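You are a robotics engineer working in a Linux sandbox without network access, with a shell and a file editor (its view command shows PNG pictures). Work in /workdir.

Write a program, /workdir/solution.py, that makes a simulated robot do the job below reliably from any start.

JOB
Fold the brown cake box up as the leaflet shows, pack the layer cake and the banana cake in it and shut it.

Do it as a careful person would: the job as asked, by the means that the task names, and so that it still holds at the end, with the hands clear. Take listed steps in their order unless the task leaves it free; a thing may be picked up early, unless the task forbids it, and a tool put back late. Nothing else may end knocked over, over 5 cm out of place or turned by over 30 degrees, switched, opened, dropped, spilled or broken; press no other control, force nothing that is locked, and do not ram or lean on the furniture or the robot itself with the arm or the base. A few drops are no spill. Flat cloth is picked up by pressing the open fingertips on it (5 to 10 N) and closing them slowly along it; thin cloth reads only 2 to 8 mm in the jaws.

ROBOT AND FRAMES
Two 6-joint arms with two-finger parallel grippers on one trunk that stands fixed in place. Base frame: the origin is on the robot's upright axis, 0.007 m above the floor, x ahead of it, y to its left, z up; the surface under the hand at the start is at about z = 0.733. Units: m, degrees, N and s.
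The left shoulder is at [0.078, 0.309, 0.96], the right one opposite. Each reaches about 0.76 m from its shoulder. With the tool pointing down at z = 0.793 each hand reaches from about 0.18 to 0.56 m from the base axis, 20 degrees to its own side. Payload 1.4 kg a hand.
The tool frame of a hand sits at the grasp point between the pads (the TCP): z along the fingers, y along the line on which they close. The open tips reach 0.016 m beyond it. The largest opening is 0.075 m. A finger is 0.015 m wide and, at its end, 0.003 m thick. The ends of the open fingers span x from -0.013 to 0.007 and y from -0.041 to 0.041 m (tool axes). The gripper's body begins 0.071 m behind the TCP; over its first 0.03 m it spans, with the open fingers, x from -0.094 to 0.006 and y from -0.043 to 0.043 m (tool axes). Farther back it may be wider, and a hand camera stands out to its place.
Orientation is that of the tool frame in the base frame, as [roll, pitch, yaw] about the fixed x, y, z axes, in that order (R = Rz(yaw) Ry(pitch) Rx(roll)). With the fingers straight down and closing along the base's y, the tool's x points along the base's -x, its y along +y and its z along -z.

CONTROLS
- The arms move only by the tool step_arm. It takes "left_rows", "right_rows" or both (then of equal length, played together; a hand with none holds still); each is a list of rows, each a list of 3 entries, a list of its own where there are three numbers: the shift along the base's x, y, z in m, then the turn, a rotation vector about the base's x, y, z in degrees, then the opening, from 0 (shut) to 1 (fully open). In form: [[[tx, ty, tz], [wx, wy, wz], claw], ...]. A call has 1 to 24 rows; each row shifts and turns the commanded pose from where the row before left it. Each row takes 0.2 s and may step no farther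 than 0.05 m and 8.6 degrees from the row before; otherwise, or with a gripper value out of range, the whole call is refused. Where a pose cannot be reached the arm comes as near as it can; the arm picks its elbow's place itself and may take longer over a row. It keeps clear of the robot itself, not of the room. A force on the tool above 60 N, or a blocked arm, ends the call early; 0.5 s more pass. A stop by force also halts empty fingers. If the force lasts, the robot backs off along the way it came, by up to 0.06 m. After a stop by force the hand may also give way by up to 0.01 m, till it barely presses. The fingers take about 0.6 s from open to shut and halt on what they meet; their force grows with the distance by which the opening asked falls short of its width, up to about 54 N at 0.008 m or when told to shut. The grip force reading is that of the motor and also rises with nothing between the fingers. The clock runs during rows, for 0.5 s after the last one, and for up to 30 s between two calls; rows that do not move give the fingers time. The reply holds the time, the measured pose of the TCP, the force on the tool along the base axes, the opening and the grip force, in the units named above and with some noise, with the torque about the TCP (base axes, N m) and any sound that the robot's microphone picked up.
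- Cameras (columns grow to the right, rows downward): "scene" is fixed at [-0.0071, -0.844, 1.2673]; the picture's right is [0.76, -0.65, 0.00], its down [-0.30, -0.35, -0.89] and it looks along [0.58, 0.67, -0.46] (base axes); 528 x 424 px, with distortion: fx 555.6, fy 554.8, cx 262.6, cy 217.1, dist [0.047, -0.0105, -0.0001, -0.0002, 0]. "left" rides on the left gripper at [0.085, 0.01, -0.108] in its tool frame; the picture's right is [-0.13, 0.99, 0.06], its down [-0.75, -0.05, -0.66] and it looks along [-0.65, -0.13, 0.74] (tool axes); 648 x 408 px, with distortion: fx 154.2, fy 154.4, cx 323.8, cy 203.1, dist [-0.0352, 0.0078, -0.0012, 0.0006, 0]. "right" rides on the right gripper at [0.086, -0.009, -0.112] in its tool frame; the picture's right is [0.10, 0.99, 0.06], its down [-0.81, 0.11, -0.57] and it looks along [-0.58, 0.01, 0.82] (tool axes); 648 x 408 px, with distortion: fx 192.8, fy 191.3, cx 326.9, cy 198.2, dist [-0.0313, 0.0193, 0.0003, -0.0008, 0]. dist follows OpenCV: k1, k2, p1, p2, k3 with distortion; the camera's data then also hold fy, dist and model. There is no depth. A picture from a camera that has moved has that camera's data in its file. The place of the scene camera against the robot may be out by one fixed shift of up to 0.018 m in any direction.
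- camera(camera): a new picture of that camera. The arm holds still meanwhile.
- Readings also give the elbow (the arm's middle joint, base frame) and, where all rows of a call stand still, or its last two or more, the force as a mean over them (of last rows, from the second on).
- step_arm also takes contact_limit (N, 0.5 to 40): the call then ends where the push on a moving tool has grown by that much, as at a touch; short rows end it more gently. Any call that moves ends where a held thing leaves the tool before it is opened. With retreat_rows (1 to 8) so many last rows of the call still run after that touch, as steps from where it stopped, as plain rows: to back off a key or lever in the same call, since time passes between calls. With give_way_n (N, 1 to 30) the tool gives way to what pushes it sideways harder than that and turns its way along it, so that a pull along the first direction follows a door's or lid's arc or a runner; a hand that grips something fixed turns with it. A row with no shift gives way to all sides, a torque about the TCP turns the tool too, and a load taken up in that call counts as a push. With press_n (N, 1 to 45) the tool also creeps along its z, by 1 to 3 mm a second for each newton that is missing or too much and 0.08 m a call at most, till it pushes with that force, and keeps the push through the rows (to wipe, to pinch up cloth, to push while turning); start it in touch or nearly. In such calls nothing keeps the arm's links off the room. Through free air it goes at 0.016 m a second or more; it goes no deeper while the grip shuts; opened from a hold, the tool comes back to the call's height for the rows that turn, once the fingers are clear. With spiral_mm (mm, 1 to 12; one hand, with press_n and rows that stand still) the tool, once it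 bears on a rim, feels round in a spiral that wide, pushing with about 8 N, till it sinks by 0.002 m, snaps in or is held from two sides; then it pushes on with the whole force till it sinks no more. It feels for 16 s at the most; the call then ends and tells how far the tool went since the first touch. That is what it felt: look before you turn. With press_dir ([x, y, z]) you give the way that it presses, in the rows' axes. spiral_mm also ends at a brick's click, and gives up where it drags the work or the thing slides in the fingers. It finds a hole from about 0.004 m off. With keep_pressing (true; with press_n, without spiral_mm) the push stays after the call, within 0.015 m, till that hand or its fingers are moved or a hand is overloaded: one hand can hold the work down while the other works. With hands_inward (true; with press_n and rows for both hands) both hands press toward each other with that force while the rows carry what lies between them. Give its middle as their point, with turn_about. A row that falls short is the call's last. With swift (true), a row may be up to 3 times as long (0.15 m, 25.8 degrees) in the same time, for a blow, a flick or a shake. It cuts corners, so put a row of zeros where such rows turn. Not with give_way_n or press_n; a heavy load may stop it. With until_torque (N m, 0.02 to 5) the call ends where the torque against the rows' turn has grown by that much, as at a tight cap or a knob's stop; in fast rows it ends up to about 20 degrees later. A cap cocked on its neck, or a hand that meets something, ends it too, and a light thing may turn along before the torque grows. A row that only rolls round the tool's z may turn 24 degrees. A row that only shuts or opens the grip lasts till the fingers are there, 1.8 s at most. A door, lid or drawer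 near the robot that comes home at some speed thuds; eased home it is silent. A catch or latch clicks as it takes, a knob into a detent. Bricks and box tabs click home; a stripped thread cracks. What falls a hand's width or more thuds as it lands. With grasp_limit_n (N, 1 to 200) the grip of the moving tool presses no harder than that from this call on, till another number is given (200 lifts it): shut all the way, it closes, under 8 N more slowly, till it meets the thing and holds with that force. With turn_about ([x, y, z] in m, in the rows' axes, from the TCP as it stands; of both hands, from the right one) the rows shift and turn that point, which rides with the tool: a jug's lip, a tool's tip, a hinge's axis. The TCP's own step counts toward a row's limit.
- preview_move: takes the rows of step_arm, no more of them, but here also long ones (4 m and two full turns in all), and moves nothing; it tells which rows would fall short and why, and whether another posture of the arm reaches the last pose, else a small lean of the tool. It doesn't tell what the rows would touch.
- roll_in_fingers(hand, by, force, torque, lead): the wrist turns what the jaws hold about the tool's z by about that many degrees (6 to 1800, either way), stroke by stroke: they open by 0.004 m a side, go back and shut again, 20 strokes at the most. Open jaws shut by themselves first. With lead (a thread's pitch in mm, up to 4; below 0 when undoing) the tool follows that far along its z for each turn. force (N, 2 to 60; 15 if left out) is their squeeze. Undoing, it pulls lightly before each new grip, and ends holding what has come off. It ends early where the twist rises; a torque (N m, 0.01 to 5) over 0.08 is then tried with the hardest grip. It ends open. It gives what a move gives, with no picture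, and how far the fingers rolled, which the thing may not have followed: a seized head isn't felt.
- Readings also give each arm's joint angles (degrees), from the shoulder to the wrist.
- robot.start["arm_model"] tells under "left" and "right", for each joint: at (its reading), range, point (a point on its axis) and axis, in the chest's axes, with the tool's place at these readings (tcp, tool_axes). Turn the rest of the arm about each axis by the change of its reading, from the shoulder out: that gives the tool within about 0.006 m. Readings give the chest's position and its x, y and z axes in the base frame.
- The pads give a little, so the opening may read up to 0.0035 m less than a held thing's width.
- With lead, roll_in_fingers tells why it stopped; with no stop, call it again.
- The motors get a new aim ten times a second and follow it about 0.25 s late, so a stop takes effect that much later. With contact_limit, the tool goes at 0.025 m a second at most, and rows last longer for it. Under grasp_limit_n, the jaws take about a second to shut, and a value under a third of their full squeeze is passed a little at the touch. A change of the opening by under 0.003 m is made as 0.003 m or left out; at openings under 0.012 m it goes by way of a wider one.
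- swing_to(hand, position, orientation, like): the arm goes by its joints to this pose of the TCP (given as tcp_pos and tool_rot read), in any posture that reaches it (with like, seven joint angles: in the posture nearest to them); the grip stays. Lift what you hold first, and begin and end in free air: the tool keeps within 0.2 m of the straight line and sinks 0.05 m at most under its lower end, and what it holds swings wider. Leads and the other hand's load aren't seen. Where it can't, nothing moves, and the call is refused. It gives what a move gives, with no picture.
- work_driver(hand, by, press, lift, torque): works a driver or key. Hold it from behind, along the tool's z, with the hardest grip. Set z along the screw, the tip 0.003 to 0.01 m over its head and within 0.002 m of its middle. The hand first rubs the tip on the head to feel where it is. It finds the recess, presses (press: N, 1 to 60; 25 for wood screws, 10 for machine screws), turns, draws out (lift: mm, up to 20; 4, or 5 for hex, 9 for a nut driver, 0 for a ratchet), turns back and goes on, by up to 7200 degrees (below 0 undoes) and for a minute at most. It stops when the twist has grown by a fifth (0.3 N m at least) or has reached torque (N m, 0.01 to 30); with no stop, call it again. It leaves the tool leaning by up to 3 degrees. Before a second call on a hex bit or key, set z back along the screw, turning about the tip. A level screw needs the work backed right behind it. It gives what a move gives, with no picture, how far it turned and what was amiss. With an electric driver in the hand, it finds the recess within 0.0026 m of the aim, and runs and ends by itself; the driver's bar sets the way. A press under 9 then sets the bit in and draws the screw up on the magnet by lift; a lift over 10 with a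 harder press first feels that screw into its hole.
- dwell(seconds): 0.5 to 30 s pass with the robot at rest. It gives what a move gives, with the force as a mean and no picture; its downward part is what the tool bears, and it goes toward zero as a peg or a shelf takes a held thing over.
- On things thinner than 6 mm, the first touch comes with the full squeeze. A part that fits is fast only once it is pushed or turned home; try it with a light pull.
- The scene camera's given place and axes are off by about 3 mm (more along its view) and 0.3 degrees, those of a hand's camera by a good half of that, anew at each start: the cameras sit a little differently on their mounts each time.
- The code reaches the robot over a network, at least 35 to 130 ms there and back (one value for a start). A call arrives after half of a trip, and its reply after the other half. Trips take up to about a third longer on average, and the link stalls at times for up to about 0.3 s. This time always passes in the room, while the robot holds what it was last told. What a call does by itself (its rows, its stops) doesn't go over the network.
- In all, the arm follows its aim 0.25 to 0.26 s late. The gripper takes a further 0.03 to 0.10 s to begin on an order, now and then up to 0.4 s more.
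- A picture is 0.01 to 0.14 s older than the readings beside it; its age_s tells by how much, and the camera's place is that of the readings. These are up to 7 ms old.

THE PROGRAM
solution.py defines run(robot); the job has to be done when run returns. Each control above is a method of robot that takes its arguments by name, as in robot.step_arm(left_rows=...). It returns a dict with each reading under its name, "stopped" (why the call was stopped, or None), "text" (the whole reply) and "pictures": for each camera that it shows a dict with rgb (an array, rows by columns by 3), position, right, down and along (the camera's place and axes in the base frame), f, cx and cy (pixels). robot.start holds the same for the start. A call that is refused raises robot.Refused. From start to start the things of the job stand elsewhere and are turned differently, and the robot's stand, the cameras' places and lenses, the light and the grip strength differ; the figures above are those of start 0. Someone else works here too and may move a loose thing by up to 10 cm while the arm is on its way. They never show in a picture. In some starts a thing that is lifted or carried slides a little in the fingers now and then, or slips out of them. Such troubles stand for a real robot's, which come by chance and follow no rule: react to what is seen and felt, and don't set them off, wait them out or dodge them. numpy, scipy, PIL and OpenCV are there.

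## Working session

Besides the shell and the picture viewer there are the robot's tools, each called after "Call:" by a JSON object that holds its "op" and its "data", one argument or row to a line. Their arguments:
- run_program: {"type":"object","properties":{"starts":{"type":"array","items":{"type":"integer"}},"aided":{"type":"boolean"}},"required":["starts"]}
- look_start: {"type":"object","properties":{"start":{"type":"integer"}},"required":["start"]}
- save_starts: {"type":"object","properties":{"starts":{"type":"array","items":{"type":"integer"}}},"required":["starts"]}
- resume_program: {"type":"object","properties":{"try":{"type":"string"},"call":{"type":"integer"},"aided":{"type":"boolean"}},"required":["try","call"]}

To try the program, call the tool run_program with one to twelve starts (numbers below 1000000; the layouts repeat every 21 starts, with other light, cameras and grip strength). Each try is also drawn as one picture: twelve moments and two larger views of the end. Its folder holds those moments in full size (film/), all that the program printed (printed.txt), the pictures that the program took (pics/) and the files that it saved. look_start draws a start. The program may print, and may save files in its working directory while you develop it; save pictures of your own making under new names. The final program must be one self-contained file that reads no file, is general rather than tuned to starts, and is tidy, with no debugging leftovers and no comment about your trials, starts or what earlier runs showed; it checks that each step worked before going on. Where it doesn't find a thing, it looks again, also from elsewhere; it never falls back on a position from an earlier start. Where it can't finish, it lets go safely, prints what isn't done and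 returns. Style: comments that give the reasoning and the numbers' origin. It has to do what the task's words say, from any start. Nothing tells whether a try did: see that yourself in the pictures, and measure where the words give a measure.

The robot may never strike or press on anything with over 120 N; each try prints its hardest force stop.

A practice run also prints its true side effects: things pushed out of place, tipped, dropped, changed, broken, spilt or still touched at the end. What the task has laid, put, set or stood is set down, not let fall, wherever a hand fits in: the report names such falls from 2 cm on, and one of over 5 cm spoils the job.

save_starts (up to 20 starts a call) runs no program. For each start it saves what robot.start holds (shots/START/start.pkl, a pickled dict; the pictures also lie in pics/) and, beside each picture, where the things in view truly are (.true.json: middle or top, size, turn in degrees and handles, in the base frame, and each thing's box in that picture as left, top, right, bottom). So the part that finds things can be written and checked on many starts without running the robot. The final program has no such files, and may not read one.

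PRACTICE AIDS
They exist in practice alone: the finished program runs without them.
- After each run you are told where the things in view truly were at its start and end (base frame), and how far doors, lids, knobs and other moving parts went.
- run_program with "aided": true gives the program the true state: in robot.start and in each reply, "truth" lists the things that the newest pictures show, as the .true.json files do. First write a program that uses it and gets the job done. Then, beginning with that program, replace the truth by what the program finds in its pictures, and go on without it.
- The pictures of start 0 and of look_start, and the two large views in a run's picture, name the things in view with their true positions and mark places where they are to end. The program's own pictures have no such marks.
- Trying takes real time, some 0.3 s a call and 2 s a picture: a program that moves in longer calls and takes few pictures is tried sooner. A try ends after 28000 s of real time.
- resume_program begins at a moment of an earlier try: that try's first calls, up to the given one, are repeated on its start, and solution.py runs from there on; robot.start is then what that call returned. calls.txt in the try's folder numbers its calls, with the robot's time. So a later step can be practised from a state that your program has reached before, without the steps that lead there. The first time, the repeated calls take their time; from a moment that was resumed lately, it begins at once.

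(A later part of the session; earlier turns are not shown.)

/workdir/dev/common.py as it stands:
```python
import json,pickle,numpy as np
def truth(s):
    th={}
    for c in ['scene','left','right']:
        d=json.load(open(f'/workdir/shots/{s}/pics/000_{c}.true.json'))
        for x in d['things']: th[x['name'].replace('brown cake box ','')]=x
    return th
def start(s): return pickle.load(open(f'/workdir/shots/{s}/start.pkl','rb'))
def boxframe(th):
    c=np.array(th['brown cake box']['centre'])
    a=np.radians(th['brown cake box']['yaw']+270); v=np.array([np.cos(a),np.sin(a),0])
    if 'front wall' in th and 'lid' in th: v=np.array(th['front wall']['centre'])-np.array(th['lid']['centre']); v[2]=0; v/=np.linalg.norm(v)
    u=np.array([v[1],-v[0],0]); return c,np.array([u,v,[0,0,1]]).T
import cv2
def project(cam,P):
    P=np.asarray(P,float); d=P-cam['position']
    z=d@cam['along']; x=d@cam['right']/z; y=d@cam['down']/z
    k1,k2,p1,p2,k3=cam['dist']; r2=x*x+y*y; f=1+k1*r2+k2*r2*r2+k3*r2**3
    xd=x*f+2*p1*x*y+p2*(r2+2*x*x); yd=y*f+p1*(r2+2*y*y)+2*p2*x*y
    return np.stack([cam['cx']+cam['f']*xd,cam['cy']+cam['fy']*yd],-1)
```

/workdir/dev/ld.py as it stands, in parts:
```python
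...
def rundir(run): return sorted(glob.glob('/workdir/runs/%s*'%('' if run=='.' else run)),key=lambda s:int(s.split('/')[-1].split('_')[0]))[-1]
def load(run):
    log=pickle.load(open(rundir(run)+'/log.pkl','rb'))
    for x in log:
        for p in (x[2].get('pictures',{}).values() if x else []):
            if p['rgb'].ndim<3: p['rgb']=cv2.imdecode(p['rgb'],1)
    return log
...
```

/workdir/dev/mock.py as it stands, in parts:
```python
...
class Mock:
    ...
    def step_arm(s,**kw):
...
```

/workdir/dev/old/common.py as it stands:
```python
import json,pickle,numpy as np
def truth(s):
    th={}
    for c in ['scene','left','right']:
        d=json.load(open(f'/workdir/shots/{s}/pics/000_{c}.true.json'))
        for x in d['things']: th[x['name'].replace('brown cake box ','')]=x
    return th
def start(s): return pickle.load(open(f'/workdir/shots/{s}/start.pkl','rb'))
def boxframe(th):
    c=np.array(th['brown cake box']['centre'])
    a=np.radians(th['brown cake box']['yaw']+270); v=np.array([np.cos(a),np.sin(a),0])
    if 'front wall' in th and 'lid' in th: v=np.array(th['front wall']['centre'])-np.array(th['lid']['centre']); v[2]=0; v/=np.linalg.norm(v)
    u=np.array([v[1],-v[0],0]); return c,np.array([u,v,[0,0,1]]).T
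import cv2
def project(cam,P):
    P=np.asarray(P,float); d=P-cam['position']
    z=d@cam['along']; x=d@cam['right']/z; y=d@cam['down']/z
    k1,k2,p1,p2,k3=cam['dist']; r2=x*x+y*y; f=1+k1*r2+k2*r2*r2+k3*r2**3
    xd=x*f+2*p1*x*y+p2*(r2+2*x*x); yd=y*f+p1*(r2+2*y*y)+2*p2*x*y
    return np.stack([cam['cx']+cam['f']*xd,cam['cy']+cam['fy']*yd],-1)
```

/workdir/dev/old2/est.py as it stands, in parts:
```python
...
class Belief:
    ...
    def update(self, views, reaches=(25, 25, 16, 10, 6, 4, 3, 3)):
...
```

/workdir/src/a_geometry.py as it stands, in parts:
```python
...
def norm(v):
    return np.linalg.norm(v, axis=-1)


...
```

```bash
cd /workdir/dev; ./py s.py 077_start6 077_start16 077_start17 077_start19 077_start23 | cut -c1-1300; for s in 6 14 15 16 17 18 19 20 22 23 25 26; do echo -n "$s: "; grep -o "grip[R]* [0-9./]* [0-9.]*N" ../runs/077_start$s/notes.txt | tr '\n' ';'; echo; done
```

```text
== 077_start6 cal95 -3,-2,1,0 <39 no ban44> <93 no ban37> s11 s21 U- U15 s23 U- s26 U- U54 | ['#1'] ns54
== 077_start16 cal46 13,-2,1,-1 <39 no lay47> <42 no lay44> <44 no lay62> <79 no lay38> <129 no lay38> <132 no lay47> <134 no lay47> <136 no lay47> <147 no lay30> <147 no ban66> <150 no lay55> <150 no ban66> <152 no lay57> <202 no lay30> <205 no lay44> <207 no lay44> <209 no lay44> {246 heard: crack} carr:ban587,133,763,1 <259 no lay47> <262 no lay38> <264 no lay37> <266 no lay37> carr:lay580,236,763,0 s16 s26 U66 s15 s23 U66 <424 73,97 -1,0,1> U87 <445 60,88,66 -1,-2,0 ffe~-2 fbe~-0> P85 s2 s2 click roll:FR=90 TO=83 IN=96 s18 s23 U65 <702 93,98 5,3,-1> P101 <729 92,88 5,3,-1> s15 s27 U66 P97 s18 U67 lift:LI=-1 FL=67 carr:lay442,-27,766,0 carr:box448,8,749,0 ban447,30,766,1 tuck: | ['#9'] ns89 fs90 ffe90 fbe90 nfe90 nbe91 TO83 IN96 FR90 fw101 nw97 FL90 LI90 BA88
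== 077_start17 cal40 -9,4,0,0 carr:ban624,102,748,0 carr:lay598,227,748,0 s15 s24 U66 s14 s22 U66 U86 P83 P87 s85 s2 click roll:FR=90 TO=80 IN=99 s17 s27 U66 P102 s16 s26 U66 P95 s18 s28 U66 lift:LI=4 FL=66 <738 93,88 6,3,0> carr:lay471,-38,751,0 <807 94,88 6,3,0> <810 89,87 5,3,0> <826 no ban51> <829 no ban47> {867 heard: crack} <883 91,94 5,2,0> <887 no ban47> <890 no ban47> <892 no ban51> <894 no ban50> <896 no ban55> <898 no ban54> <969 89,95 5,1,0> <973 no ban51> <976 no ban58> <978 no ban55> <980 no ban57> <982 no ban54> <1054 no ban60> <1057 no ban58> <1059 no ban56> <1061 no ban53> <1063 no ban57> <1126 97,96 5,2,0> <1130 no ban44> <1133 no ban53> <1135 no ban56> <1137 no ban55> <1139 no ban56> <1212 no ban52> <1215 no ban50> <1217 no ban53> <1219 no ban54> <1221 no ban50> <1297 no ban56> <1300 no ban56> <1302 no ban54> <1304 no ban54> <1306 no ban56> <1368 90,96 5,1,0> <1372 no ban60> <1375 no ban56> <1377 no ban55> <1379 no ban53> <1381 no ban55> <1383 no ban51> <1386 no ban51> | ['#7'] ns90 fs90 ffe90 fbe89 nfe88 nbe90 TO80 IN99 FR90 fw102 nw95 FL66 LI6 BA41
== 077_start19 cal0 -8,2,-3,0 <39 no lay51> carr:lay603,156,763,0 carr:ban610,270,763,0 {172 right hand out of reach, : row 14 (row 14: the arm would meet the robot's body; short by 0.006 m and 1.0  {173 right hand out of reach, : row 1 (row 1: the arm would meet the robot's body; short by 0.009 m and 2.0 de s16 {183 right hand out of reach, : row 14 (row 14: the arm would meet the robot's body; short by 0.005 m and 1.0  {184 right hand out of reach, : row 1 (row 1: the arm would meet the robot's body; short by 0.01 m and 2.0 deg s27 U63 s17 s27 U66 U87 P87 s88 s88 <437 100,96 3,5,0 TO~17> click roll:TO=80 IN=99 s18 s30 U65 P101 s17 U- U66 P97 s18 U66 lift:LI=5 FL=66 carr:lay463,-40,766,0 {845 heard: crack}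 carr:ban465,25,766,0 <879 ban q42 13,-4,0> tuck:BA=88 | ['#9'] ns90 fs88 ffe90 fbe88 nfe90 nbe90 BA88 LI91 TO80 IN99 FR90 fw101 nw97 FL89
== 077_start23 cal94 5,3,-2,0 <39 no lay37> <39 no ban23> <72 no lay9> <72 no ban23> <74 no lay37> {103 heard: crack} <132 no lay9> <132 no ban23> <134 no lay37> <139 lay q39 5,8,0> <192 no lay5> <192 no ban23> <194 no lay16> carr:lay600,125,757,0 <264 no lay38> <264 no ban23> {303 heard: crack} carr:ban602,303,757,0 <331 no lay44> s10 s22 U63 <400 FAIL 7,91,7,5,34,1,36 0,-2,0> s- s15 s24 U66 U84 <486 97,96 1,-7,0 ffe~4> P89 <548 no lay37> s88 click roll:TO=80 IN=99 s20 s27 U66 P101 s19 U64 P99 s19 <807 93,81 -5,0,1 FL~23> U66 <822 91,78 -5,1,0> lift:LI=-1 FL=66 <866 no lay44> carr:lay457,-27,760,0 carr:ban460,34,760,0 tuck: | ['#9'] ns89 fs89 ffe90 fbe88 nfe90 nbe91 TO80 IN99 FR90 fw101 nw99 FL91 LI90 BA90
6: grip 44.6/44.3 5.0N;
14: grip 42.8/44.6 5.2N;grip 43.7/46.0 5.2N;grip 42.8/43.6 6.0N;grip 43.3/42.9 5.0N;
15: grip 48.5/46.3 4.8N;grip 46.7/45.3 50.4N;grip 48.5/47.0 4.8N;grip 48.5/46.3 5.7N;
16: gripR 48.3/43.6 5.8N;gripR 44.5/43.2 8.4N;gripR 46.1/45.3 8.7N;gripR 45.1/42.2 8.7N;grip 40.8/42.5 9.3N;grip 40.2/43.9 8.8N;grip 37.8/42.2 8.1N;
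17: grip 40.7/43.9 4.9N;grip 40.9/42.9 4.9N;grip 39.3/42.9 6.6N;gripR 43.9/42.5 4.8N;
18: gripR 57.2/45.7 4.0N;gripR 52.6/45.3 7.8N;grip 46.4/45.3 9.9N;grip 46.8/45.7 6.0N;grip 46.4/45.3 9.8N;
19: grip 43.3/43.9 11.5N;grip 44.1/43.6 5.3N;grip 44.2/45.3 4.7N;grip 39.6/44.3 6.8N;
20: grip 47.8/46.0 5.5N;grip 48.1/46.7 5.1N;grip 47.8/46.0 5.3N;grip 48.1/46.0 4.8N;
22: grip 47.9/46.3 5.6N;grip 47.9/46.0 5.1N;grip 47.9/46.0 5.2N;grip 47.9/46.0 5.2N;
23: gripR 55.9/47.0 6.7N;gripR 47.6/45.7 6.8N;grip 40.5/43.2 12.7N;grip 41.7/46.3 13.3N;grip 40.9/45.0 8.7N;grip 41.9/44.6 12.3N;
25: gripR 47.7/44.3 5.1N;grip 42.6/44.6 5.7N;grip 42.3/44.3 6.1N;grip 42.6/44.3 5.1N;
26: gripR 49.3/43.2 7.0N;grip 43.6/42.9 5.1N;grip 43.6/43.9 4.8N;grip 43.6/43.9 5.0N;grip 43.9/43.2 4.9N;grip 43.6/44.6 5.5N;
```

```bash
cd /workdir/dev; cat t_g8.py; for a in "077_start16 236 249 banana" "077_start17 858 870 banana" "077_start19 836 848 banana" "077_start23 95 106 layer" "077_start23 295 306 banana"; do echo == $a; ./py t_g8.py $a | cut -c1-900; done
```

```text
"""t_g8.py RUN a b [cake]: fingertip in the true cake's frame"""
from ld import *
run,a,b=sys.argv[1:4]; name=(sys.argv+['layer'])[4]+' cake'; L=pickle.load(open(rundir(run)+'/log.pkl','rb')); S,K=pickle.load(open(rundir(run)+'/states.pkl','rb')); a,b=int(a),int(b)
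st=pickle.loads(S[max(k for k in S if k<=a)]); B=Belief(st['x'],st['cov']); th={}; o=[]
for i,x in enumerate(L[:b]):
    if not x: continue
    n,k,r=x; th.update({x['name']:x for x in r.get('truth',[])})
    if i<a or 'left_grip_width' not in r: continue
    c=th[name]; T=B.correction('left',read_joints('left',r))@read_pose('left',r); F=lying(*(1000*np.array(c['centre'][:2])+st['off'][:2]),B.place[2]-1.5,c['yaw']); T=inv(F)@T
    if not o: o.append('z%s y%s'%(np.round(T[:3,2],2).tolist(),np.round(T[:3,1],2).tolist()))
    o.append('%d %.1f/%.1f tip%s cz%.0f t%d%s'%(i,r['left_grip_width']*1e3,r['left_grip_force'],','.join('%.0f'%v for v in apply(T,TIP)),1000*c['centre'][2],c['tilt'],' STOP'*bool(r['stopped'])))
print(' | '.join(o))
== 077_start16 236 249 banana
z[0.72, 0.34, -0.6] y[-0.15, 0.93, 0.34] | 236 51.0/0.3 tip-4,-2,22 cz763 t1 | 237 48.6/3.3 tip-4,-1,22 cz763 t1 | 238 52.6/0.1 tip-4,-2,22 cz763 t1 | 239 49.8/0.3 tip-4,-2,22 cz763 t1 | 240 46.6/5.1 tip-5,-2,24 cz763 t2 | 241 50.6/0.2 tip-5,-3,24 cz763 t1 | 242 47.8/1.7 tip-5,-3,24 cz763 t1 | 243 45.1/8.4 tip-5,-3,24 cz763 t2 | 244 45.1/8.7 tip-5,-2,25 cz763 t2 | 245 44.5/4.5 tip-6,-3,28 cz763 t3 | 246 40.6/13.8 tip-5,-5,30 cz763 t1 | 247 39.7/7.6 tip-0,-1,32 cz772 t8 | 248 39.7/7.8 tip0,-0,38 cz778 t7
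== 077_start17 858 870 banana
z[0.66, -0.02, -0.75] y[-0.16, 0.97, -0.17] | 858 51.2/0.0 tip7,6,17 cz748 t0 | 859 48.3/0.0 tip8,5,17 cz748 t0 | 860 45.8/2.5 tip8,5,18 cz748 t1 STOP | 861 45.8/2.7 tip8,6,18 cz748 t1 | 862 49.8/0.1 tip6,5,17 cz748 t0 | 863 46.8/0.8 tip6,6,17 cz748 t0 | 864 43.9/5.4 tip6,6,17 cz748 t1 STOP | 865 43.9/5.0 tip6,5,17 cz748 t1 | 866 43.9/4.8 tip6,5,17 cz748 t1 | 867 39.3/5.8 tip9,5,23 cz748 t2 | 868 39.1/5.5 tip8,7,23 cz748 t2 | 869 38.9/3.9 tip1,3,32 cz759 t3
== 077_start19 836 848 banana
z[-0.34, 0.0, -0.94] y[-0.01, -1.0, -0.0] | 836 45.2/0.6 tip-2,-6,7 cz763 t0 | 837 50.3/0.0 tip-2,-6,7 cz763 t0 | 838 47.2/0.0 tip-2,-6,7 cz763 t0 | 839 44.7/2.8 tip-2,-6,7 cz763 t0 | 840 49.7/0.1 tip-2,-6,7 cz763 t0 | 841 46.8/0.0 tip-2,-6,7 cz763 t0 | 842 44.4/3.8 tip-2,-6,7 cz763 t0 | 843 49.4/0.1 tip-2,-6,7 cz763 t0 | 844 46.3/0.1 tip-2,-6,7 cz763 t0 | 845 43.4/0.1 tip-2,-6,7 cz763 t0 STOP | 846 43.4/0.2 tip-2,-6,7 cz763 t0 | 847 48.4/0.0 tip-2,-7,8 cz763 t0
== 077_start23 95 106 layer
z[-0.64, 0.15, -0.75] y[-0.02, -0.98, -0.17] | 95 56.7/0.1 tip26,-4,14 cz757 t0 | 96 53.8/0.1 tip26,-4,14 cz757 t0 | 97 51.7/5.4 tip26,-4,14 cz757 t0 | 98 56.7/0.0 tip26,-4,14 cz757 t0 | 99 53.8/0.0 tip26,-4,14 cz757 t0 | 100 51.7/5.8 tip26,-4,14 cz757 t0 | 101 55.7/0.1 tip26,-4,14 cz757 t0 | 102 52.8/0.8 tip26,-4,14 cz757 t0 | 103 50.3/0.2 tip28,-7,19 cz757 t0 STOP | 104 50.3/0.1 tip31,-5,13 cz757 t0 | 105 54.3/0.6 tip32,-6,11 cz757 t0
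== 077_start23 295 306 banana
z[-0.34, -0.01, -0.94] y[0.01, -1.0, 0.0] | 295 50.3/0.1 tip5,-4,8 cz757 t0 | 296 48.2/4.8 tip5,-4,8 cz757 t0 | 297 53.1/0.1 tip5,-4,8 cz757 t0 | 298 50.1/0.1 tip5,-4,8 cz757 t0 | 299 48.2/5.8 tip5,-4,8 cz757 t0 | 300 52.1/0.1 tip5,-4,8 cz757 t0 | 301 49.1/0.3 tip5,-4,8 cz757 t0 | 302 47.0/14.3 tip5,-4,8 cz757 t0 STOP | 303 45.9/0.0 tip7,-4,8 cz757 t0 STOP | 304 45.9/0.1 tip6,-4,8 cz757 t0 | 305 49.8/0.1 tip6,-4,8 cz757 t0
```

```bash
cd /workdir/dev; cat > t_g9.py <<'E'
"""t_g9.py RUN a b: the left jaws' orders, widths, forces and texts"""
from ld import *
run,a,b=sys.argv[1:4]; L=pickle.load(open(rundir(run)+'/log.pkl','rb')); o=[]
for i in range(int(a),int(b)):
    n,k,r=L[i]
    if 'left_grip_width' not in r: continue
    rows=k.get('left_rows'); t=[l for l in r['text'].split('\n') if not l.startswith(('left_','right_','chest','time_s','stops so'))]
    o.append('%d %s%s>%.1f/%.1f%s'%(i,'%.1f'%(rows[-1][2]*75) if rows else n[:2]+'R','L%.1f'%k['grasp_limit_n'] if 'grasp_limit_n' in k else '',r['left_grip_width']*1e3,r['left_grip_force'],' '+' '.join(t)[:int(sys.argv[4]) if len(sys.argv)>4 else 30] if t else ''))
print(' | '.join(o))
E
./py t_g9.py 077_start19 828 848 200; ./py t_g9.py 077_start23 290 306 60; ./py t_g9.py 077_start17 858 870; ./py t_g9.py 077_start16 240 249; ./py - <<'E'
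from ld import *
L=pickle.load(open(rundir('077_start19')+'/log.pkl','rb'))
for i in (844,845,846): print([x for x in L[i][2].get('truth',[]) if x['name']=='banana cake'], L[i][2]['time_s'])
E
```

```text
828 53.2>53.1/0.1 left joints allow a turn about the tool's z of: [120.0, -120.0] | 829 50.4>50.1/0.1 left joints allow a turn about the tool's z of: [120.0, -120.0] | 830 47.4>47.0/0.0 left joints allow a turn about the tool's z of: [120.0, -120.0] | 831 52.0>52.1/0.0 left joints allow a turn about the tool's z of: [120.0, -120.0] | 832 49.4>49.1/0.1 left joints allow a turn about the tool's z of: [120.0, -120.0] | 833 46.4>46.1/0.0 left joints allow a turn about the tool's z of: [120.0, -120.0] | 834 51.1>51.1/0.1 left joints allow a turn about the tool's z of: [120.0, -120.0] | 835 48.4>48.2/0.0 left joints allow a turn about the tool's z of: [120.0, -120.0] | 836 45.5>45.2/0.6 left joints allow a turn about the tool's z of: [120.0, -120.0] | 837 50.2>50.3/0.0 left joints allow a turn about the tool's z of: [120.0, -120.0] | 838 47.6>47.2/0.0 left joints allow a turn about the tool's z of: [120.0, -120.0] | 839 44.5>44.7/2.8 left joints allow a turn about the tool's z of: [120.0, -120.0] | 840 49.7>49.7/0.1 left joints allow a turn about the tool's z of: [120.0, -120.0] | 841 47.0>46.8/0.0 left joints allow a turn about the tool's z of: [120.0, -120.0] | 842 44.1>44.4/3.8 left joints allow a turn about the tool's z of: [120.0, -120.0] | 843 49.4>49.4/0.1 left joints allow a turn about the tool's z of: [120.0, -120.0] | 844 46.7>46.3/0.1 left joints allow a turn about the tool's z of: [120.0, -120.0] | 845 43.6>43.4/0.1 left joints allow a turn about the tool's z of: [120.0, -110.0] heard: crack stopped in row 1 (left hand): the held thing left the tool; the commanded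 pose is now the measured one | 846 43.6>43.4/0.2 left joints allow a turn about the tool's z of: [120.0, -110.0] | 847 48.4>48.4/0.0 left joints allow a turn about the tool's z of: [120.0, -110.0]
290 48.4>48.6/2.6 left joints allow a turn about the tool's z of: [190.0, -50. | 291 53.6>53.6/0.1 left joints allow a turn about the tool's z of: [190.0, -50. | 292 50.9>50.5/0.0 left joints allow a turn about the tool's z of: [190.0, -50. | 293 47.8>48.3/4.3 left joints allow a turn about the tool's z of: [190.0, -50. | 294 53.3>53.3/0.0 left joints allow a turn about the tool's z of: [190.0, -50. | 295 50.6>50.3/0.1 left joints allow a turn about the tool's z of: [190.0, -50. | 296 47.6>48.2/4.8 left joints allow a turn about the tool's z of: [190.0, -50. | 297 53.2>53.1/0.1 left joints allow a turn about the tool's z of: [190.0, -50. | 298 50.4>50.1/0.1 left joints allow a turn about the tool's z of: [190.0, -50. | 299 47.4>48.2/5.8 left joints allow a turn about the tool's z of: [190.0, -50. | 300 52.2>52.1/0.1 left joints allow a turn about the tool's z of: [190.0, -50. | 301 49.4>49.1/0.3 left joints allow a turn about the tool's z of: [190.0, -50. | 302 46.4>47.0/14.3 left joints allow a turn about the tool's z of: [190.0, -50. | 303 46.4>45.9/0.0 left joints allow a turn about the tool's z of: [190.0, -50. | 304 46.4>45.9/0.1 left joints allow a turn about the tool's z of: [190.0, -50. | 305 49.9>49.8/0.1 left joints allow a turn about the tool's z of: [190.0, -50.
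858 51.2>51.2/0.0 left joints allow a turn about | 859 48.5>48.3/0.0 left joints allow a turn about | 860 45.6>45.8/2.5 left joints allow a turn about | 861 45.6>45.8/2.7 left joints allow a turn about | 862 49.8>49.8/0.1 left joints allow a turn about | 863 47.1>46.8/0.8 left joints allow a turn about | 864 44.1>43.9/5.4 left joints allow a turn about | 865 44.1>43.9/5.0 left joints allow a turn about | 866 0.0L3.1>43.9/4.8 left joints allow a turn about | 867 0.0>39.3/5.8 left joints allow a turn about | 868 0.0>39.1/5.5 left joints allow a turn about | 869 0.0>38.9/3.9 left joints allow a turn about
240 47.1>46.6/5.1 left joints allow a turn about | 241 50.6>50.6/0.2 left joints allow a turn about | 242 47.9>47.8/1.7 left joints allow a turn about | 243 45.1>45.1/8.4 left joints allow a turn about | 244 0.0L5.5>45.1/8.7 left joints allow a turn about | 245 0.0>44.5/4.5 left joints allow a turn about | 246 0.0>40.6/13.8 left joints allow a turn about | 247 0.0>39.7/7.6 left joints allow a turn about | 248 0.0>39.7/7.8 left joints allow a turn about
[{'name': 'banana cake', 'centre': [0.61, 0.27, 0.763], 'size': [0.121, 0.045, 0.033], 'yaw': 178.0, 'tilt': 0, 'foot_top_z': [0.746, 0.78]}] 1241.3
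[{'name': 'banana cake', 'centre': [0.61, 0.27, 0.763], 'size': [0.121, 0.045, 0.033], 'yaw': 178.0, 'tilt': 0, 'foot_top_z': [0.746, 0.78]}] 1242.3
[{'name': 'banana cake', 'centre': [0.61, 0.27, 0.763], 'size': [0.121, 0.045, 0.033], 'yaw': 178.0, 'tilt': 0, 'foot_top_z': [0.746, 0.78]}] 1243.0
```

```bash
cd /workdir/dev; sed -i "s/'time_s','stops so'))\]/'time_s','stops so')) and 'joints allow' not in l]/" t_g9.py; cat > t_g10.py <<'E'
"""t_g10.py RUN...: each grip on a cake: the touches (width/force), then the forces while it is held"""
from ld import *
import re,glob
for d in [d for r in sys.argv[1:] for d in sorted(glob.glob('/workdir/runs/%s*'%r))]:
    L=pickle.load(open(d+'/log.pkl','rb')); th={}; cur=None; out=[]
    for i,x in enumerate(L):
        if not x: continue
        n,k,r=x; th.update({x['name']:x for x in r.get('truth',[])})
        if 'left_grip_width' not in r: continue
        w,f=r['left_grip_width']*1e3,r['left_grip_force']; p=np.array(r['left_tcp_pos'])
        near=[c for c in ('layer cake','banana cake') if c in th and np.linalg.norm(p-th[c]['centre'])<0.045]
        crack='crack' in str(r.get('heard'))
        if near and (f>1.2 or crack) and 30<w<62:
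            if not cur or i-cur[0]>8: out.append('\n  %d %s%.0f:'%(i,near[0][0],1000*th[near[0]]['size'][1])); last=None
            cur=(i,); s='%.1f/%.1f'%(w,f)
            if crack or not last or abs(w-last[0])>.35 or abs(f-last[1])>1: out.append(s+'*'*bool(r['stopped'])+'CRACK'*crack); last=w,f
    print(d.split('/')[-1],*out)
E
./py t_g10.py 077
```

```text
077_start14 
  75 b44: 43.5/2.3 43.0/3.9 42.8/5.2 42.8/4.0 
  140 l44: 44.1/2.5 43.9/3.7 43.7/5.2 43.3/2.8* 
  768 l44: 43.3/1.3 43.0/4.2 42.8/6.0 
  832 b44: 43.5/3.1 43.3/5.0 43.3/3.9
077_start15 
  68 b49: 48.6/2.8 48.5/4.8 
  115 l49: 48.5/4.5 46.7/50.4 46.5/48.9* 46.5/50.0 46.5/48.9 
  708 l49: 48.6/2.6 48.5/4.8 
  760 b49: 48.6/2.9 48.5/5.7 48.5/4.5
077_start16 
  61 b44: 49.6/3.8 48.3/5.9 44.5/7.1 
  101 b44: 47.4/1.8 46.7/3.0 46.2/2.8 47.0/1.3 44.5/8.8* 44.5/7.7 
  172 b44: 50.2/2.9* 49.8/3.2 49.1/2.5* 48.6/3.7 47.5/4.6 48.6/1.5 46.1/8.4 
  226 b44: 50.2/2.4 49.8/2.8* 49.0/2.0* 48.6/3.3 46.6/5.1 47.8/1.7 45.1/8.4 44.5/4.5 40.6/13.8CRACK 39.7/7.6 
  298 l44: 43.0/1.8 42.6/3.2 42.2/4.4 40.8/9.0* 40.8/7.9 
  899 l44: 42.4/2.7 41.9/4.2 41.4/4.7 40.2/8.8 
  975 b44: 39.7/2.7 39.0/5.5 38.7/2.4 40.3/2.7 37.8/8.1 37.3/5.9*
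077_start17 
  79 b43: 41.6/2.1 41.2/3.4* 40.9/4.4 
  140 l43: 41.8/1.8 41.4/3.6 40.9/3.8 40.9/4.9 
  776 l43: 42.0/1.8 41.6/2.0* 41.6/3.3 41.2/3.6 42.0/1.3 39.3/6.7* 
  851 b43: 47.5/1.3 46.8/2.2 46.2/2.4 45.8/2.5* 43.9/5.4* 39.3/5.8CRACK 38.9/3.9 35.1/10.0 33.4/4.4 
  943 b43: 37.8/2.0 37.2/2.3* 36.3/1.8* 35.1/2.2 35.1/3.7 36.3/2.0 33.4/4.5 
  1035 b43: 34.4/1.6 33.8/2.9 33.4/5.2 
  1102 b43: 38.6/1.5 37.8/1.3 
  1114 b43: 35.7/2.8 35.3/3.4 33.4/5.2 
  1183 b43: 37.4/1.7 36.5/1.4 35.1/1.6 34.7/2.6 35.9/1.5 33.6/4.6 35.3/3.0* 33.2/5.9 
  1277 b43: 34.4/2.0 33.8/2.4* 33.6/3.6 
  1359 b43: 34.4/1.8 33.8/2.4
077_start18 
  54 l47: 57.2/1.4 57.2/4.9 
  88 l47: 52.8/3.7 52.4/3.2 52.2/5.6 52.6/7.5 
  142 b47: 47.2/3.1 46.8/4.9 46.4/9.9 
  739 l47: 47.2/2.1 47.0/4.5 46.8/6.0 
  809 b47: 47.2/2.4 47.0/4.4 46.4/9.8
077_start19 
  72 l45: 44.5/2.1 44.2/3.7 43.3/11.5 
  137 b45: 44.5/2.3 44.2/3.7 44.1/5.3 44.0/4.0 
  778 l45: 44.7/2.6 44.4/3.7 
  839 b45: 44.7/2.8 43.4/0.1*CRACK 
  855 b45: 40.7/1.3 40.3/3.3 39.6/6.8
077_start20 
  68 l49: 48.4/1.9 48.1/4.0 47.8/5.5 
  122 b49: 48.4/2.1* 48.1/3.8 48.1/5.1 47.8/4.0 
  784 l49: 48.1/3.0* 48.1/4.4 
  850 b49: 48.4/2.8 48.1/4.2
077_start22 
  67 l48: 47.9/4.0 47.9/5.6 
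  120 b48: 47.9/5.1 47.9/3.9 47.9/4.9 
  730 l48: 48.2/2.1 47.9/4.3 47.9/5.5 
  799 b48: 47.9/4.5 47.9/5.6 47.9/4.5
077_start23 
  57 l49: 55.9/6.7 
  91 l49: 51.8/4.0 51.7/5.3 
  150 l49: 50.5/3.8 50.1/4.0 
  235 l49: 41.9/1.9 41.4/3.8 41.3/4.9 40.5/12.7 
  290 b49: 48.6/2.6 48.3/4.3 48.2/5.8 47.0/14.3* 45.9/0.0*CRACK 42.6/3.9 41.7/13.3 
  907 l49: 42.3/1.4 41.7/1.6 41.4/4.6 40.9/8.7 
  990 b49: 43.1/2.9 42.7/5.4 41.9/12.3 41.9/11.0 41.9/12.1
077_start25 
  57 l45: 48.6/2.2 47.7/5.5 
  113 b45: 44.4/1.5 43.8/2.7* 42.6/5.9* 
  712 l45: 43.5/2.3 42.3/6.1 
  778 b45: 43.5/2.2 42.9/3.3 42.6/5.1
077_start26 
  59 b44: 49.3/6.4 
  105 l44: 43.6/2.8 43.6/4.5 
  690 l44: 43.6/2.4 43.6/3.8 43.6/5.2 43.6/4.0 
  756 b44: 43.6/2.8 43.6/5.0 44.3/10.2 44.3/8.8 43.6/5.8 54.0/1.3 
  821 b44: 44.3/2.5 43.9/4.0 43.6/2.7* 43.9/4.5 43.6/2.8 
  882 b44: 43.6/3.4 43.6/4.4 43.6/5.5 43.6/4.3 43.6/5.5 43.6/4.2
077_start6 
  68 l46: 45.4/1.3 45.0/2.8 44.6/3.3 44.6/5.0 44.5/3.9
```

```bash
cd /workdir/dev; ./py t_g9.py 077_start15 108 128 70; ./py t_g8.py 077_start15 117 121 layer; ./py t_g9.py 077_start19 70 80;  ./py t_g9.py 077_start18 140 150; ./py t_g10.py 062 064 | grep -v "^06" | awk '{m=0; for(i=3;i<=NF;i++){split($i,a,"/"); if(a[2]+0>m)m=a[2]+0}; if(m>7.5||/CRACK/)print}' | cut -c1-150
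```

```text
108 52.8>52.4/0.0 | 109 49.7>49.6/0.4 | 110 54.6>54.5/0.0 | 111 51.8>51.7/0.1 | 112 49.0>48.6/1.2 | 113 53.6>53.8/0.0 | 114 51.1>50.7/0.0 | 115 48.0>48.5/4.5 | 116 53.5>53.4/0.0 | 117 50.7>50.3/0.1 | 118 47.6>46.7/50.4 | 119 47.6>46.5/48.9 stopped in row 1 (left hand): the held thing left the tool; the comman | 120 47.6>46.5/50.0 | 121 47.6>46.5/49.0 | 122 47.6>46.5/49.3 | 123 47.6>46.5/49.2 | 124 47.6>46.5/49.4 | 125 47.6>46.5/49.2 | 126 47.6>46.5/49.7 | 127 47.6>46.5/48.9
z[-0.5, 0.0, -0.87] y[0.0, -1.0, -0.0] | 117 50.3/0.1 tip3,-0,8 cz751 t0 | 118 46.7/50.4 tip3,-0,8 cz751 t0 | 119 46.5/48.9 tip3,0,8 cz751 t0 STOP | 120 46.5/50.0 tip2,-1,13 cz755 t3
70 50.1>50.1/0.1 | 71 47.4>47.0/0.0 | 72 44.3>44.5/2.1 | 73 49.5>49.6/0.0 | 74 46.9>46.5/0.0 | 75 43.8>44.2/3.7 | 76 49.2>49.1/0.0 | 77 46.4>46.2/0.0 | 78 43.5>44.1/4.4 | 79 49.1>49.1/0.1
140 52.6>52.8/0.0 | 141 50.1>49.6/0.2 | 142 46.9>47.2/3.1 | 143 52.2>52.0/0.0 | 144 49.3>49.2/0.1 | 145 46.5>46.8/4.9 | 146 51.8>52.0/0.2 | 147 49.3>48.8/0.1 | 148 46.1>46.8/5.8 | 149 51.8>52.0/0.1
  57 b46: 50.3/8.0 50.3/6.2 50.3/4.6 
  88 b46: 50.5/10.8 50.7/6.1 50.3/4.3 Traceback (most recent call last):
  File "/workdir/dev/t_g10.py", line 5, in <module>
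    L=pickle.load(open(d+'/log.pkl','rb')); th={}; cur=None; out=[]
                  ~~~~^^^^^^^^^^^^^^^^^^^
FileNotFoundError: [Errno 2] No such file or directory: '/workdir/runs/064_start18/log.pkl'
```

```bash
cd /workdir/dev; ./py t_g9.py 077_start19 56 72; cat > ../solution.py <<'E'
import numpy as np, pickle
def run(robot):
    r=[robot.start]; log=[]
    def w(): return r[0]['left_grip_width']*1e3
    def go(g,n=1,**k):
        a=w(); t=r[0]['time_s']; r[0]=robot.step_arm(left_rows=[[[0,0,0],[0,0,0],g/75]]*n,**k)
        log.append((a,g,w(),r[0]['left_grip_force'],r[0]['time_s']-t,bool(r[0]['stopped']),r[0].get('heard'),n))
    for rep in range(5):
        for d in (0.4,0.7,1.0,1.3,1.6,1.9,2.2,2.5,2.8,3.2,3.6):
            if w()<56: go(72)
            go(w()-d)
    for rep in range(2):
        go(52)
        for d in (0.7,1.3,1.9,2.5,3.2,3.6): go(w()+d)
    pickle.dump(log,open('g.pkl','wb'))
E
```

```text
56 52.3>51.9/0.0 | 57 49.2>49.0/0.1 | 58 54.0>54.0/0.2 | 59 51.3>51.0/0.1 | 60 48.3>48.0/0.1 | 61 53.0>53.1/0.0 | 62 50.4>50.0/0.0 | 63 47.3>47.0/0.3 | 64 52.0>52.1/0.0 | 65 49.4>49.1/0.0 | 66 46.4>46.1/0.1 | 67 51.1>51.1/0.0 | 68 48.4>48.2/0.0 | 69 45.5>45.1/0.1 | 70 50.1>50.1/0.1 | 71 47.4>47.0/0.0
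```

Call:
{"op": "resume_program", "data": {
  "try": "077_start19",
  "call": 70
}}

```text
start 19: the program ran to its end; ended at 167 s after 73 calls; force stops 0; side effects: none; picture: runs/078_start19/film.png
truly, at the start (base frame, m): brown cake box middle [0.424, -0.349, 0.748], turned -170.0 degrees; layer cake middle [0.49, -0.06, 0.763], turned 20.0 degrees; brown cake box inside top [0.425, -0.351, 0.749], turned -170.0 degrees; banana cake middle [0.473, 0.077, 0.763], turned 67.0 degrees; brown cake box right side middle [0.308, -0.37, 0.748], turned to 0.0 degrees (shut 90.0, open 0.0); brown cake box right front ear middle [0.289, -0.264, 0.748], turned to -0.0 degrees (shut 90.0, open 0.0); brown cake box front wall middle [0.405, -0.242, 0.748], turned to -0.0 degrees (shut 90.0, open 0.0); brown cake box right back ear middle [0.327, -0.476, 0.748], turned to 0.0 degrees (shut 90.0, open 0.0); brown cake box wall top middle [0.4, -0.213, 0.748], turned to -0.0 degrees (shut 90.0, open 0.0); brown cake box inner wall middle [0.395, -0.184, 0.748], turned to -0.0 degrees (shut 90.0, open 0.0); brown cake box back wall middle [0.443, -0.456, 0.748], turned to -0.0 degrees (shut 90.0, open 0.0); brown cake box right lid wing middle [0.357, -0.579, 0.748], turned to 0.0 degrees (shut 90.0, open 0.0); brown cake box left side middle [0.541, -0.328, 0.748], turned to 0.0 degrees (shut 90.0, open 0.0); brown cake box left front ear middle [0.521, -0.222, 0.748], turned to -0.0 degrees (shut 90.0, open 0.0); brown cake box lid middle [0.462, -0.557, 0.748], turned to 0.0 degrees (shut 90.0, open 0.0); brown cake box left back ear middle [0.559, -0.434, 0.748], turned to 0.0 degrees (shut 90.0, open 0.0)
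truly, at the end (base frame, m): brown cake box middle [0.424, -0.349, 0.748], turned -170.0 degrees; layer cake middle [0.49, -0.061, 0.763], turned 20.0 degrees; brown cake box inside top [0.425, -0.351, 0.749], turned -170.0 degrees; banana cake middle [0.473, 0.077, 0.763], turned 67.0 degrees; brown cake box inner wall middle [0.395, -0.184, 0.748], turned to -0.0 degrees (shut 90.0, open 0.0); brown cake box left front ear middle [0.521, -0.222, 0.748], turned to -0.0 degrees (shut 90.0, open 0.0); brown cake box wall top middle [0.4, -0.213, 0.748], turned to -0.0 degrees (shut 90.0, open 0.0); brown cake box right back ear middle [0.327, -0.476, 0.748], turned to 0.0 degrees (shut 90.0, open 0.0); brown cake box right side middle [0.308, -0.37, 0.748], turned to 0.0 degrees (shut 90.0, open 0.0); brown cake box front wall middle [0.405, -0.242, 0.748], turned to -0.0 degrees (shut 90.0, open 0.0); brown cake box back wall middle [0.443, -0.456, 0.748], turned to -0.0 degrees (shut 90.0, open 0.0); brown cake box right lid wing middle [0.357, -0.579, 0.748], turned to 0.0 degrees (shut 90.0, open 0.0); brown cake box right front ear middle [0.289, -0.264, 0.748], turned to -0.0 degrees (shut 90.0, open 0.0); brown cake box lid middle [0.462, -0.557, 0.748], turned to 0.0 degrees (shut 90.0, open 0.0); brown cake box left side middle [0.541, -0.328, 0.748], turned to 0.0 degrees (shut 90.0, open 0.0); brown cake box left back ear middle [0.559, -0.434, 0.748], turned to 0.0 degrees (shut 90.0, open 0.0)
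truly, parts that move: brown cake box right side turns from 90 (shut) to 0 (open) degrees: 0 at the start, 0 to 0 on the way, 0 at the end; brown cake box right front ear turns from 90 (shut) to 0 (open) degrees: -0 at the start, -0 to -0 on the way, -0 at the end; brown cake box front wall turns from 90 (shut) to 0 (open) degrees: -0 at the start, -0 to -0 on the way, -0 at the end; brown cake box right back ear turns from 90 (shut) to 0 (open) degrees: 0 at the start, 0 to 0 on the way, 0 at the end; brown cake box wall top turns from 90 (shut) to 0 (open) degrees: -0 at the start, -0 to -0 on the way, -0 at the end; brown cake box inner wall turns from 90 (shut) to 0 (open) degrees: -0 at the start, -0 to -0 on the way, -0 at the end; brown cake box back wall turns from 90 (shut) to 0 (open) degrees: -0 at the start, -0 to -0 on the way, -0 at the end; brown cake box right lid wing turns from 90 (shut) to 0 (open) degrees: 0 at the start, 0 to 0 on the way, 0 at the end
```

```bash
cd /workdir/dev; python3 - <<'E'
import pickle,glob,collections
L=pickle.load(open(glob.glob('../runs/078*/g.pkl')[0],'rb')); D=collections.defaultdict(list)
for a,g,w,f,t,s,h,n in L: D[round(g-a,1)].append('%.1f(%.1fs)'%(w-a,t))
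for k in sorted(D): print(k,*D[k])
E
```

```text
-16.0 -15.9(0.9s)
-12.1 -12.0(0.9s)
-3.6 -3.1(1.3s) -4.1(1.2s) -4.0(0.8s) -4.1(0.8s) -4.1(1.3s)
-3.2 -2.9(1.3s) -3.1(1.2s) -3.0(0.8s) -2.9(1.2s) -3.0(1.2s)
-2.8 0.0(0.7s) -3.0(1.3s) -3.1(1.2s) 0.0(0.8s) -3.0(1.3s)
-2.5 0.0(0.9s) -3.0(0.8s) -2.9(1.3s) 0.0(0.7s) -3.1(1.3s)
-2.2 0.0(0.7s) -3.0(1.2s) -2.9(1.2s) 0.0(0.8s) -2.9(1.2s)
-1.9 0.0(0.8s) 0.0(0.8s) 0.0(0.8s) 0.0(0.7s) 0.0(0.8s)
-1.6 0.0(0.7s) 0.0(0.7s) 0.0(0.7s) 0.0(0.8s) 0.0(0.7s)
-1.3 0.0(0.8s) 0.0(0.8s) 0.0(0.9s) 0.0(0.7s) 0.0(1.0s)
-1.0 0.0(0.7s) 0.0(0.7s) 0.0(0.8s) 0.0(0.8s) 0.0(0.7s)
-0.7 0.0(0.8s) 0.0(0.8s) 0.0(0.7s) 0.0(0.7s) 0.0(0.8s)
-0.4 0.0(0.7s) 0.0(0.7s) 0.0(0.8s) 0.0(0.8s) 0.0(0.7s)
0.7 0.0(0.8s) 0.0(0.8s)
1.3 0.0(0.7s) 0.0(0.7s)
1.9 3.1(1.3s) 3.1(0.8s)
2.5 2.9(1.2s) 2.9(0.7s)
3.2 2.9(0.8s) 2.9(1.3s)
3.6 3.1(1.3s) 3.1(1.2s)
18.0 18.1(1.0s)
18.9 19.0(1.0s)
19.9 20.0(0.9s)
21.9 22.0(1.0s)
```

```bash
cd /workdir/dev; python3 - <<'E'
import pickle,glob,collections
L=pickle.load(open(glob.glob('../runs/078*/g.pkl')[0],'rb'))
p=0
for a,g,w,f,t,s,h,n in L:
    if -3.3<g-a<-1.4: print('%.1f:%.1f(d%.1f)>%.1f'%(a,g,g-p,w-a),end=' ')
    p=g
E
cat > ../solution.py <<'E'
import numpy as np, pickle
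def run(robot):
    r=[robot.start]; log=[]
    def w(): return r[0]['left_grip_width']*1e3
    def go(g,n=1,tag=None,**k):
        a=w(); t=r[0]['time_s']; r[0]=robot.step_arm(left_rows=[[[0,0,0],[0,0,0],x/75] for x in np.atleast_1d(g)]*n,**k)
        log.append((a,np.atleast_1d(g)[0],w(),r[0]['left_grip_force'],r[0]['time_s']-t,bool(r[0]['stopped']),r[0].get('heard'),tag))
    for rep in range(6):
        for d in (1.0,1.3,1.6,1.9,2.2):
            go(66); go(w()-d,tag='free%.1f'%d)
    for start in (47,46,45):
        for d in (1.8,2.2,2.7):
            for rep in range(5):
                go(54); go(start+3); go(w()-2.2); go(w()-d,tag='touch%d/%.1f'%(start,d))
    pickle.dump(log,open('g.pkl','wb'))
E
```

```text
72.1:70.5(d-0.3)>0.0 72.1:70.2(d-0.3)>0.0 72.1:69.9(d-0.3)>0.0 72.1:69.6(d-0.3)>0.0 72.1:69.3(d-0.3)>0.0 72.1:68.9(d-0.4)>-2.9 66.1:64.5(d-0.3)>0.0 66.1:64.2(d-0.3)>0.0 66.1:63.9(d-0.3)>-3.0 63.1:60.6(d-3.3)>-3.0 60.1:57.3(d-3.3)>-3.0 57.1:53.9(d-3.4)>-3.1 68.0:66.4(d-0.3)>0.0 68.0:66.1(d-0.3)>0.0 68.0:65.8(d-0.3)>-2.9 65.1:62.6(d-3.2)>-2.9 62.2:59.4(d-3.2)>-3.1 59.1:55.9(d-3.5)>-3.0 72.1:70.5(d-0.3)>0.0 72.1:70.2(d-0.3)>0.0 72.1:69.9(d-0.3)>0.0 72.1:69.6(d-0.3)>0.0 72.1:69.3(d-0.3)>0.0 72.1:68.9(d-0.4)>-2.9 65.1:63.5(d-0.3)>0.0 65.1:63.2(d-0.3)>0.0 65.1:62.9(d-0.3)>-2.9 62.2:59.7(d-3.2)>-3.1 59.1:56.3(d-3.4)>-3.0 56.1:52.9(d-3.4)>-3.0 
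```

Call:
{"op": "resume_program", "data": {
  "try": "077_start19",
  "call": 70
}}

```text
start 19: the program ran to its end; ended at 334 s after 240 calls; force stops 0; side effects: order layer cake is still touched; picture: runs/079_start19/film.png
truly, at the start (base frame, m): brown cake box middle [0.424, -0.349, 0.748], turned -170.0 degrees; layer cake middle [0.49, -0.06, 0.763], turned 20.0 degrees; brown cake box inside top [0.425, -0.351, 0.749], turned -170.0 degrees; banana cake middle [0.473, 0.077, 0.763], turned 67.0 degrees; brown cake box right side middle [0.308, -0.37, 0.748], turned to 0.0 degrees (shut 90.0, open 0.0); brown cake box right front ear middle [0.289, -0.264, 0.748], turned to -0.0 degrees (shut 90.0, open 0.0); brown cake box front wall middle [0.405, -0.242, 0.748], turned to -0.0 degrees (shut 90.0, open 0.0); brown cake box right back ear middle [0.327, -0.476, 0.748], turned to 0.0 degrees (shut 90.0, open 0.0); brown cake box wall top middle [0.4, -0.213, 0.748], turned to -0.0 degrees (shut 90.0, open 0.0); brown cake box inner wall middle [0.395, -0.184, 0.748], turned to -0.0 degrees (shut 90.0, open 0.0); brown cake box back wall middle [0.443, -0.456, 0.748], turned to -0.0 degrees (shut 90.0, open 0.0); brown cake box right lid wing middle [0.357, -0.579, 0.748], turned to 0.0 degrees (shut 90.0, open 0.0); brown cake box left side middle [0.541, -0.328, 0.748], turned to 0.0 degrees (shut 90.0, open 0.0); brown cake box left front ear middle [0.521, -0.222, 0.748], turned to -0.0 degrees (shut 90.0, open 0.0); brown cake box lid middle [0.462, -0.557, 0.748], turned to 0.0 degrees (shut 90.0, open 0.0); brown cake box left back ear middle [0.559, -0.434, 0.748], turned to 0.0 degrees (shut 90.0, open 0.0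)
truly, at the end (base frame, m): brown cake box middle [0.424, -0.349, 0.748], turned -170.0 degrees; layer cake middle [0.49, -0.061, 0.763], turned 19.0 degrees; brown cake box inside top [0.425, -0.351, 0.749], turned -170.0 degrees; banana cake middle [0.473, 0.077, 0.763], turned 67.0 degrees; brown cake box inner wall middle [0.395, -0.184, 0.748], turned to -0.0 degrees (shut 90.0, open 0.0); brown cake box left front ear middle [0.521, -0.222, 0.748], turned to -0.0 degrees (shut 90.0, open 0.0); brown cake box wall top middle [0.4, -0.213, 0.748], turned to -0.0 degrees (shut 90.0, open 0.0); brown cake box right back ear middle [0.327, -0.476, 0.748], turned to 0.0 degrees (shut 90.0, open 0.0); brown cake box right side middle [0.308, -0.37, 0.748], turned to 0.0 degrees (shut 90.0, open 0.0); brown cake box front wall middle [0.405, -0.242, 0.748], turned to -0.0 degrees (shut 90.0, open 0.0); brown cake box back wall middle [0.443, -0.456, 0.748], turned to -0.0 degrees (shut 90.0, open 0.0); brown cake box right lid wing middle [0.357, -0.579, 0.748], turned to 0.0 degrees (shut 90.0, open 0.0); brown cake box right front ear middle [0.289, -0.264, 0.748], turned to -0.0 degrees (shut 90.0, open 0.0); brown cake box lid middle [0.462, -0.557, 0.748], turned to 0.0 degrees (shut 90.0, open 0.0); brown cake box left side middle [0.541, -0.328, 0.748], turned to 0.0 degrees (shut 90.0, open 0.0); brown cake box left back ear middle [0.559, -0.434, 0.748], turned to 0.0 degrees (shut 90.0, open 0.0)
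truly, parts that move: brown cake box right side turns from 90 (shut) to 0 (open) degrees: 0 at the start, 0 to 0 on the way, 0 at the end; brown cake box right front ear turns from 90 (shut) to 0 (open) degrees: -0 at the start, -0 to -0 on the way, -0 at the end; brown cake box front wall turns from 90 (shut) to 0 (open) degrees: -0 at the start, -0 to -0 on the way, -0 at the end; brown cake box right back ear turns from 90 (shut) to 0 (open) degrees: 0 at the start, 0 to 0 on the way, 0 at the end; brown cake box wall top turns from 90 (shut) to 0 (open) degrees: -0 at the start, -0 to -0 on the way, -0 at the end; brown cake box inner wall turns from 90 (shut) to 0 (open) degrees: -0 at the start, -0 to -0 on the way, -0 at the end; brown cake box back wall turns from 90 (shut) to 0 (open) degrees: -0 at the start, -0 to -0 on the way, -0 at the end; brown cake box right lid wing turns from 90 (shut) to 0 (open) degrees: 0 at the start, 0 to 0 on the way, 0 at the end
```

```bash
cd /workdir/dev; cat > t_g11.py <<'E'
import pickle,glob,collections,sys
L=pickle.load(open(glob.glob('../runs/%s*/g.pkl'%sys.argv[1])[0],'rb')); D=collections.defaultdict(list)
for a,g,w,f,t,s,h,tag in L:
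    if tag or h: D[tag].append('%.1f'%(w-a) if 'free' in str(tag) else '%.1f>%.1f/%.1f%s%s'%(a,w,f,'*'*s,h or ''))
for k in D: print(k,*D[k])
E
python3 t_g11.py 079
```

```text
free1.0 0.0 0.0 0.0 0.0 0.0 0.0
free1.3 0.0 0.0 0.0 0.0 0.0 0.0
free1.6 0.0 0.0 0.0 0.0 0.0 0.0
free1.9 -3.0 -3.0 -2.9 -3.0 -3.0 -3.0
free2.2 -3.0 -2.9 -2.8 -3.0 -3.0 -3.0
touch47/1.8 47.0>44.5/2.6 46.5>44.2/3.5 47.2>44.7/1.2 46.6>44.2/3.5 47.3>47.3/0.1
touch47/2.2 47.3>44.7/1.6 46.6>44.2/3.3 47.3>44.7/2.5 46.8>44.2/3.2 47.3>44.7/1.7
touch47/2.7 46.6>44.2/3.5 47.3>44.7/1.5 46.6>44.2/3.2 47.3>44.7/1.6 46.6>44.2/3.1
touch46/1.8 46.3>46.3/0.1 46.3>46.3/0.1 46.3>46.3/0.0 46.3>46.3/0.1 46.3>46.3/0.1
touch46/2.2 46.3>44.1/4.7 46.1>44.1/4.5 46.1>44.0/5.5* 46.1>44.0/4.9* 46.1>44.0/5.6*
touch46/2.7 46.1>44.0/5.0 46.1>44.0/5.0 46.1>44.0/5.3 46.1>44.0/4.8 46.1>44.0/5.2
touch45/1.8 44.9>43.5/8.5 44.8>43.5/9.0 44.8>43.5/9.1 44.8>43.5/9.1 44.7>43.5/8.9
touch45/2.2 44.8>43.1/4.8* 45.1>43.0/5.1 44.9>43.0/4.7 44.9>43.0/4.9 44.9>43.0/5.1
touch45/2.7 44.9>43.0/4.3 44.9>43.0/5.3 44.9>43.0/5.7 44.9>43.0/4.5 44.9>43.0/5.3
```

```bash
cd /workdir/dev; cat > gx.py <<'E'
import numpy as np, pickle
def run(robot):
    r=[robot.start]; log=[]
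    def w(): return r[0]['left_grip_width']*1e3
    def F(): return r[0]['left_grip_force']
    def rec(a,g,tag): log.append((a,g,w(),F(),0,bool(r[0]['stopped']),r[0].get('heard'),tag))
    def go(g,n=1,tag=None,**k):
        a=w(); r[0]=robot.step_arm(left_rows=[[[0,0,0],[0,0,0],x/75] for x in np.atleast_1d(g)]*n,**k); rec(a,g,tag)
    def dwell(s,tag): a=w(); r[0]=robot.dwell(seconds=s); rec(a,0,tag)
    def touch(tag):
        go(w()+9,grasp_limit_n=200)
        for _ in range(14):
            go(w()-2.3); go(w()-2.3)
            if F()>0.8: break
            go(w()+5)
        rec(0,0,tag)
    try: exp(**locals())
    finally: pickle.dump(log,open('g.pkl','wb'))
E
cat gx.py - > ../solution.py <<'E'
def exp(go,w,F,dwell,touch,**k):
    for i,d in enumerate((2.3,2.3,4,4,5,6,8)):
        tag='%d step%.0f'%(i,d); touch(tag); go(w()-d,tag=tag); dwell(1,tag); dwell(8,tag)
    touch('end')
E
```

```text
(no output)
```

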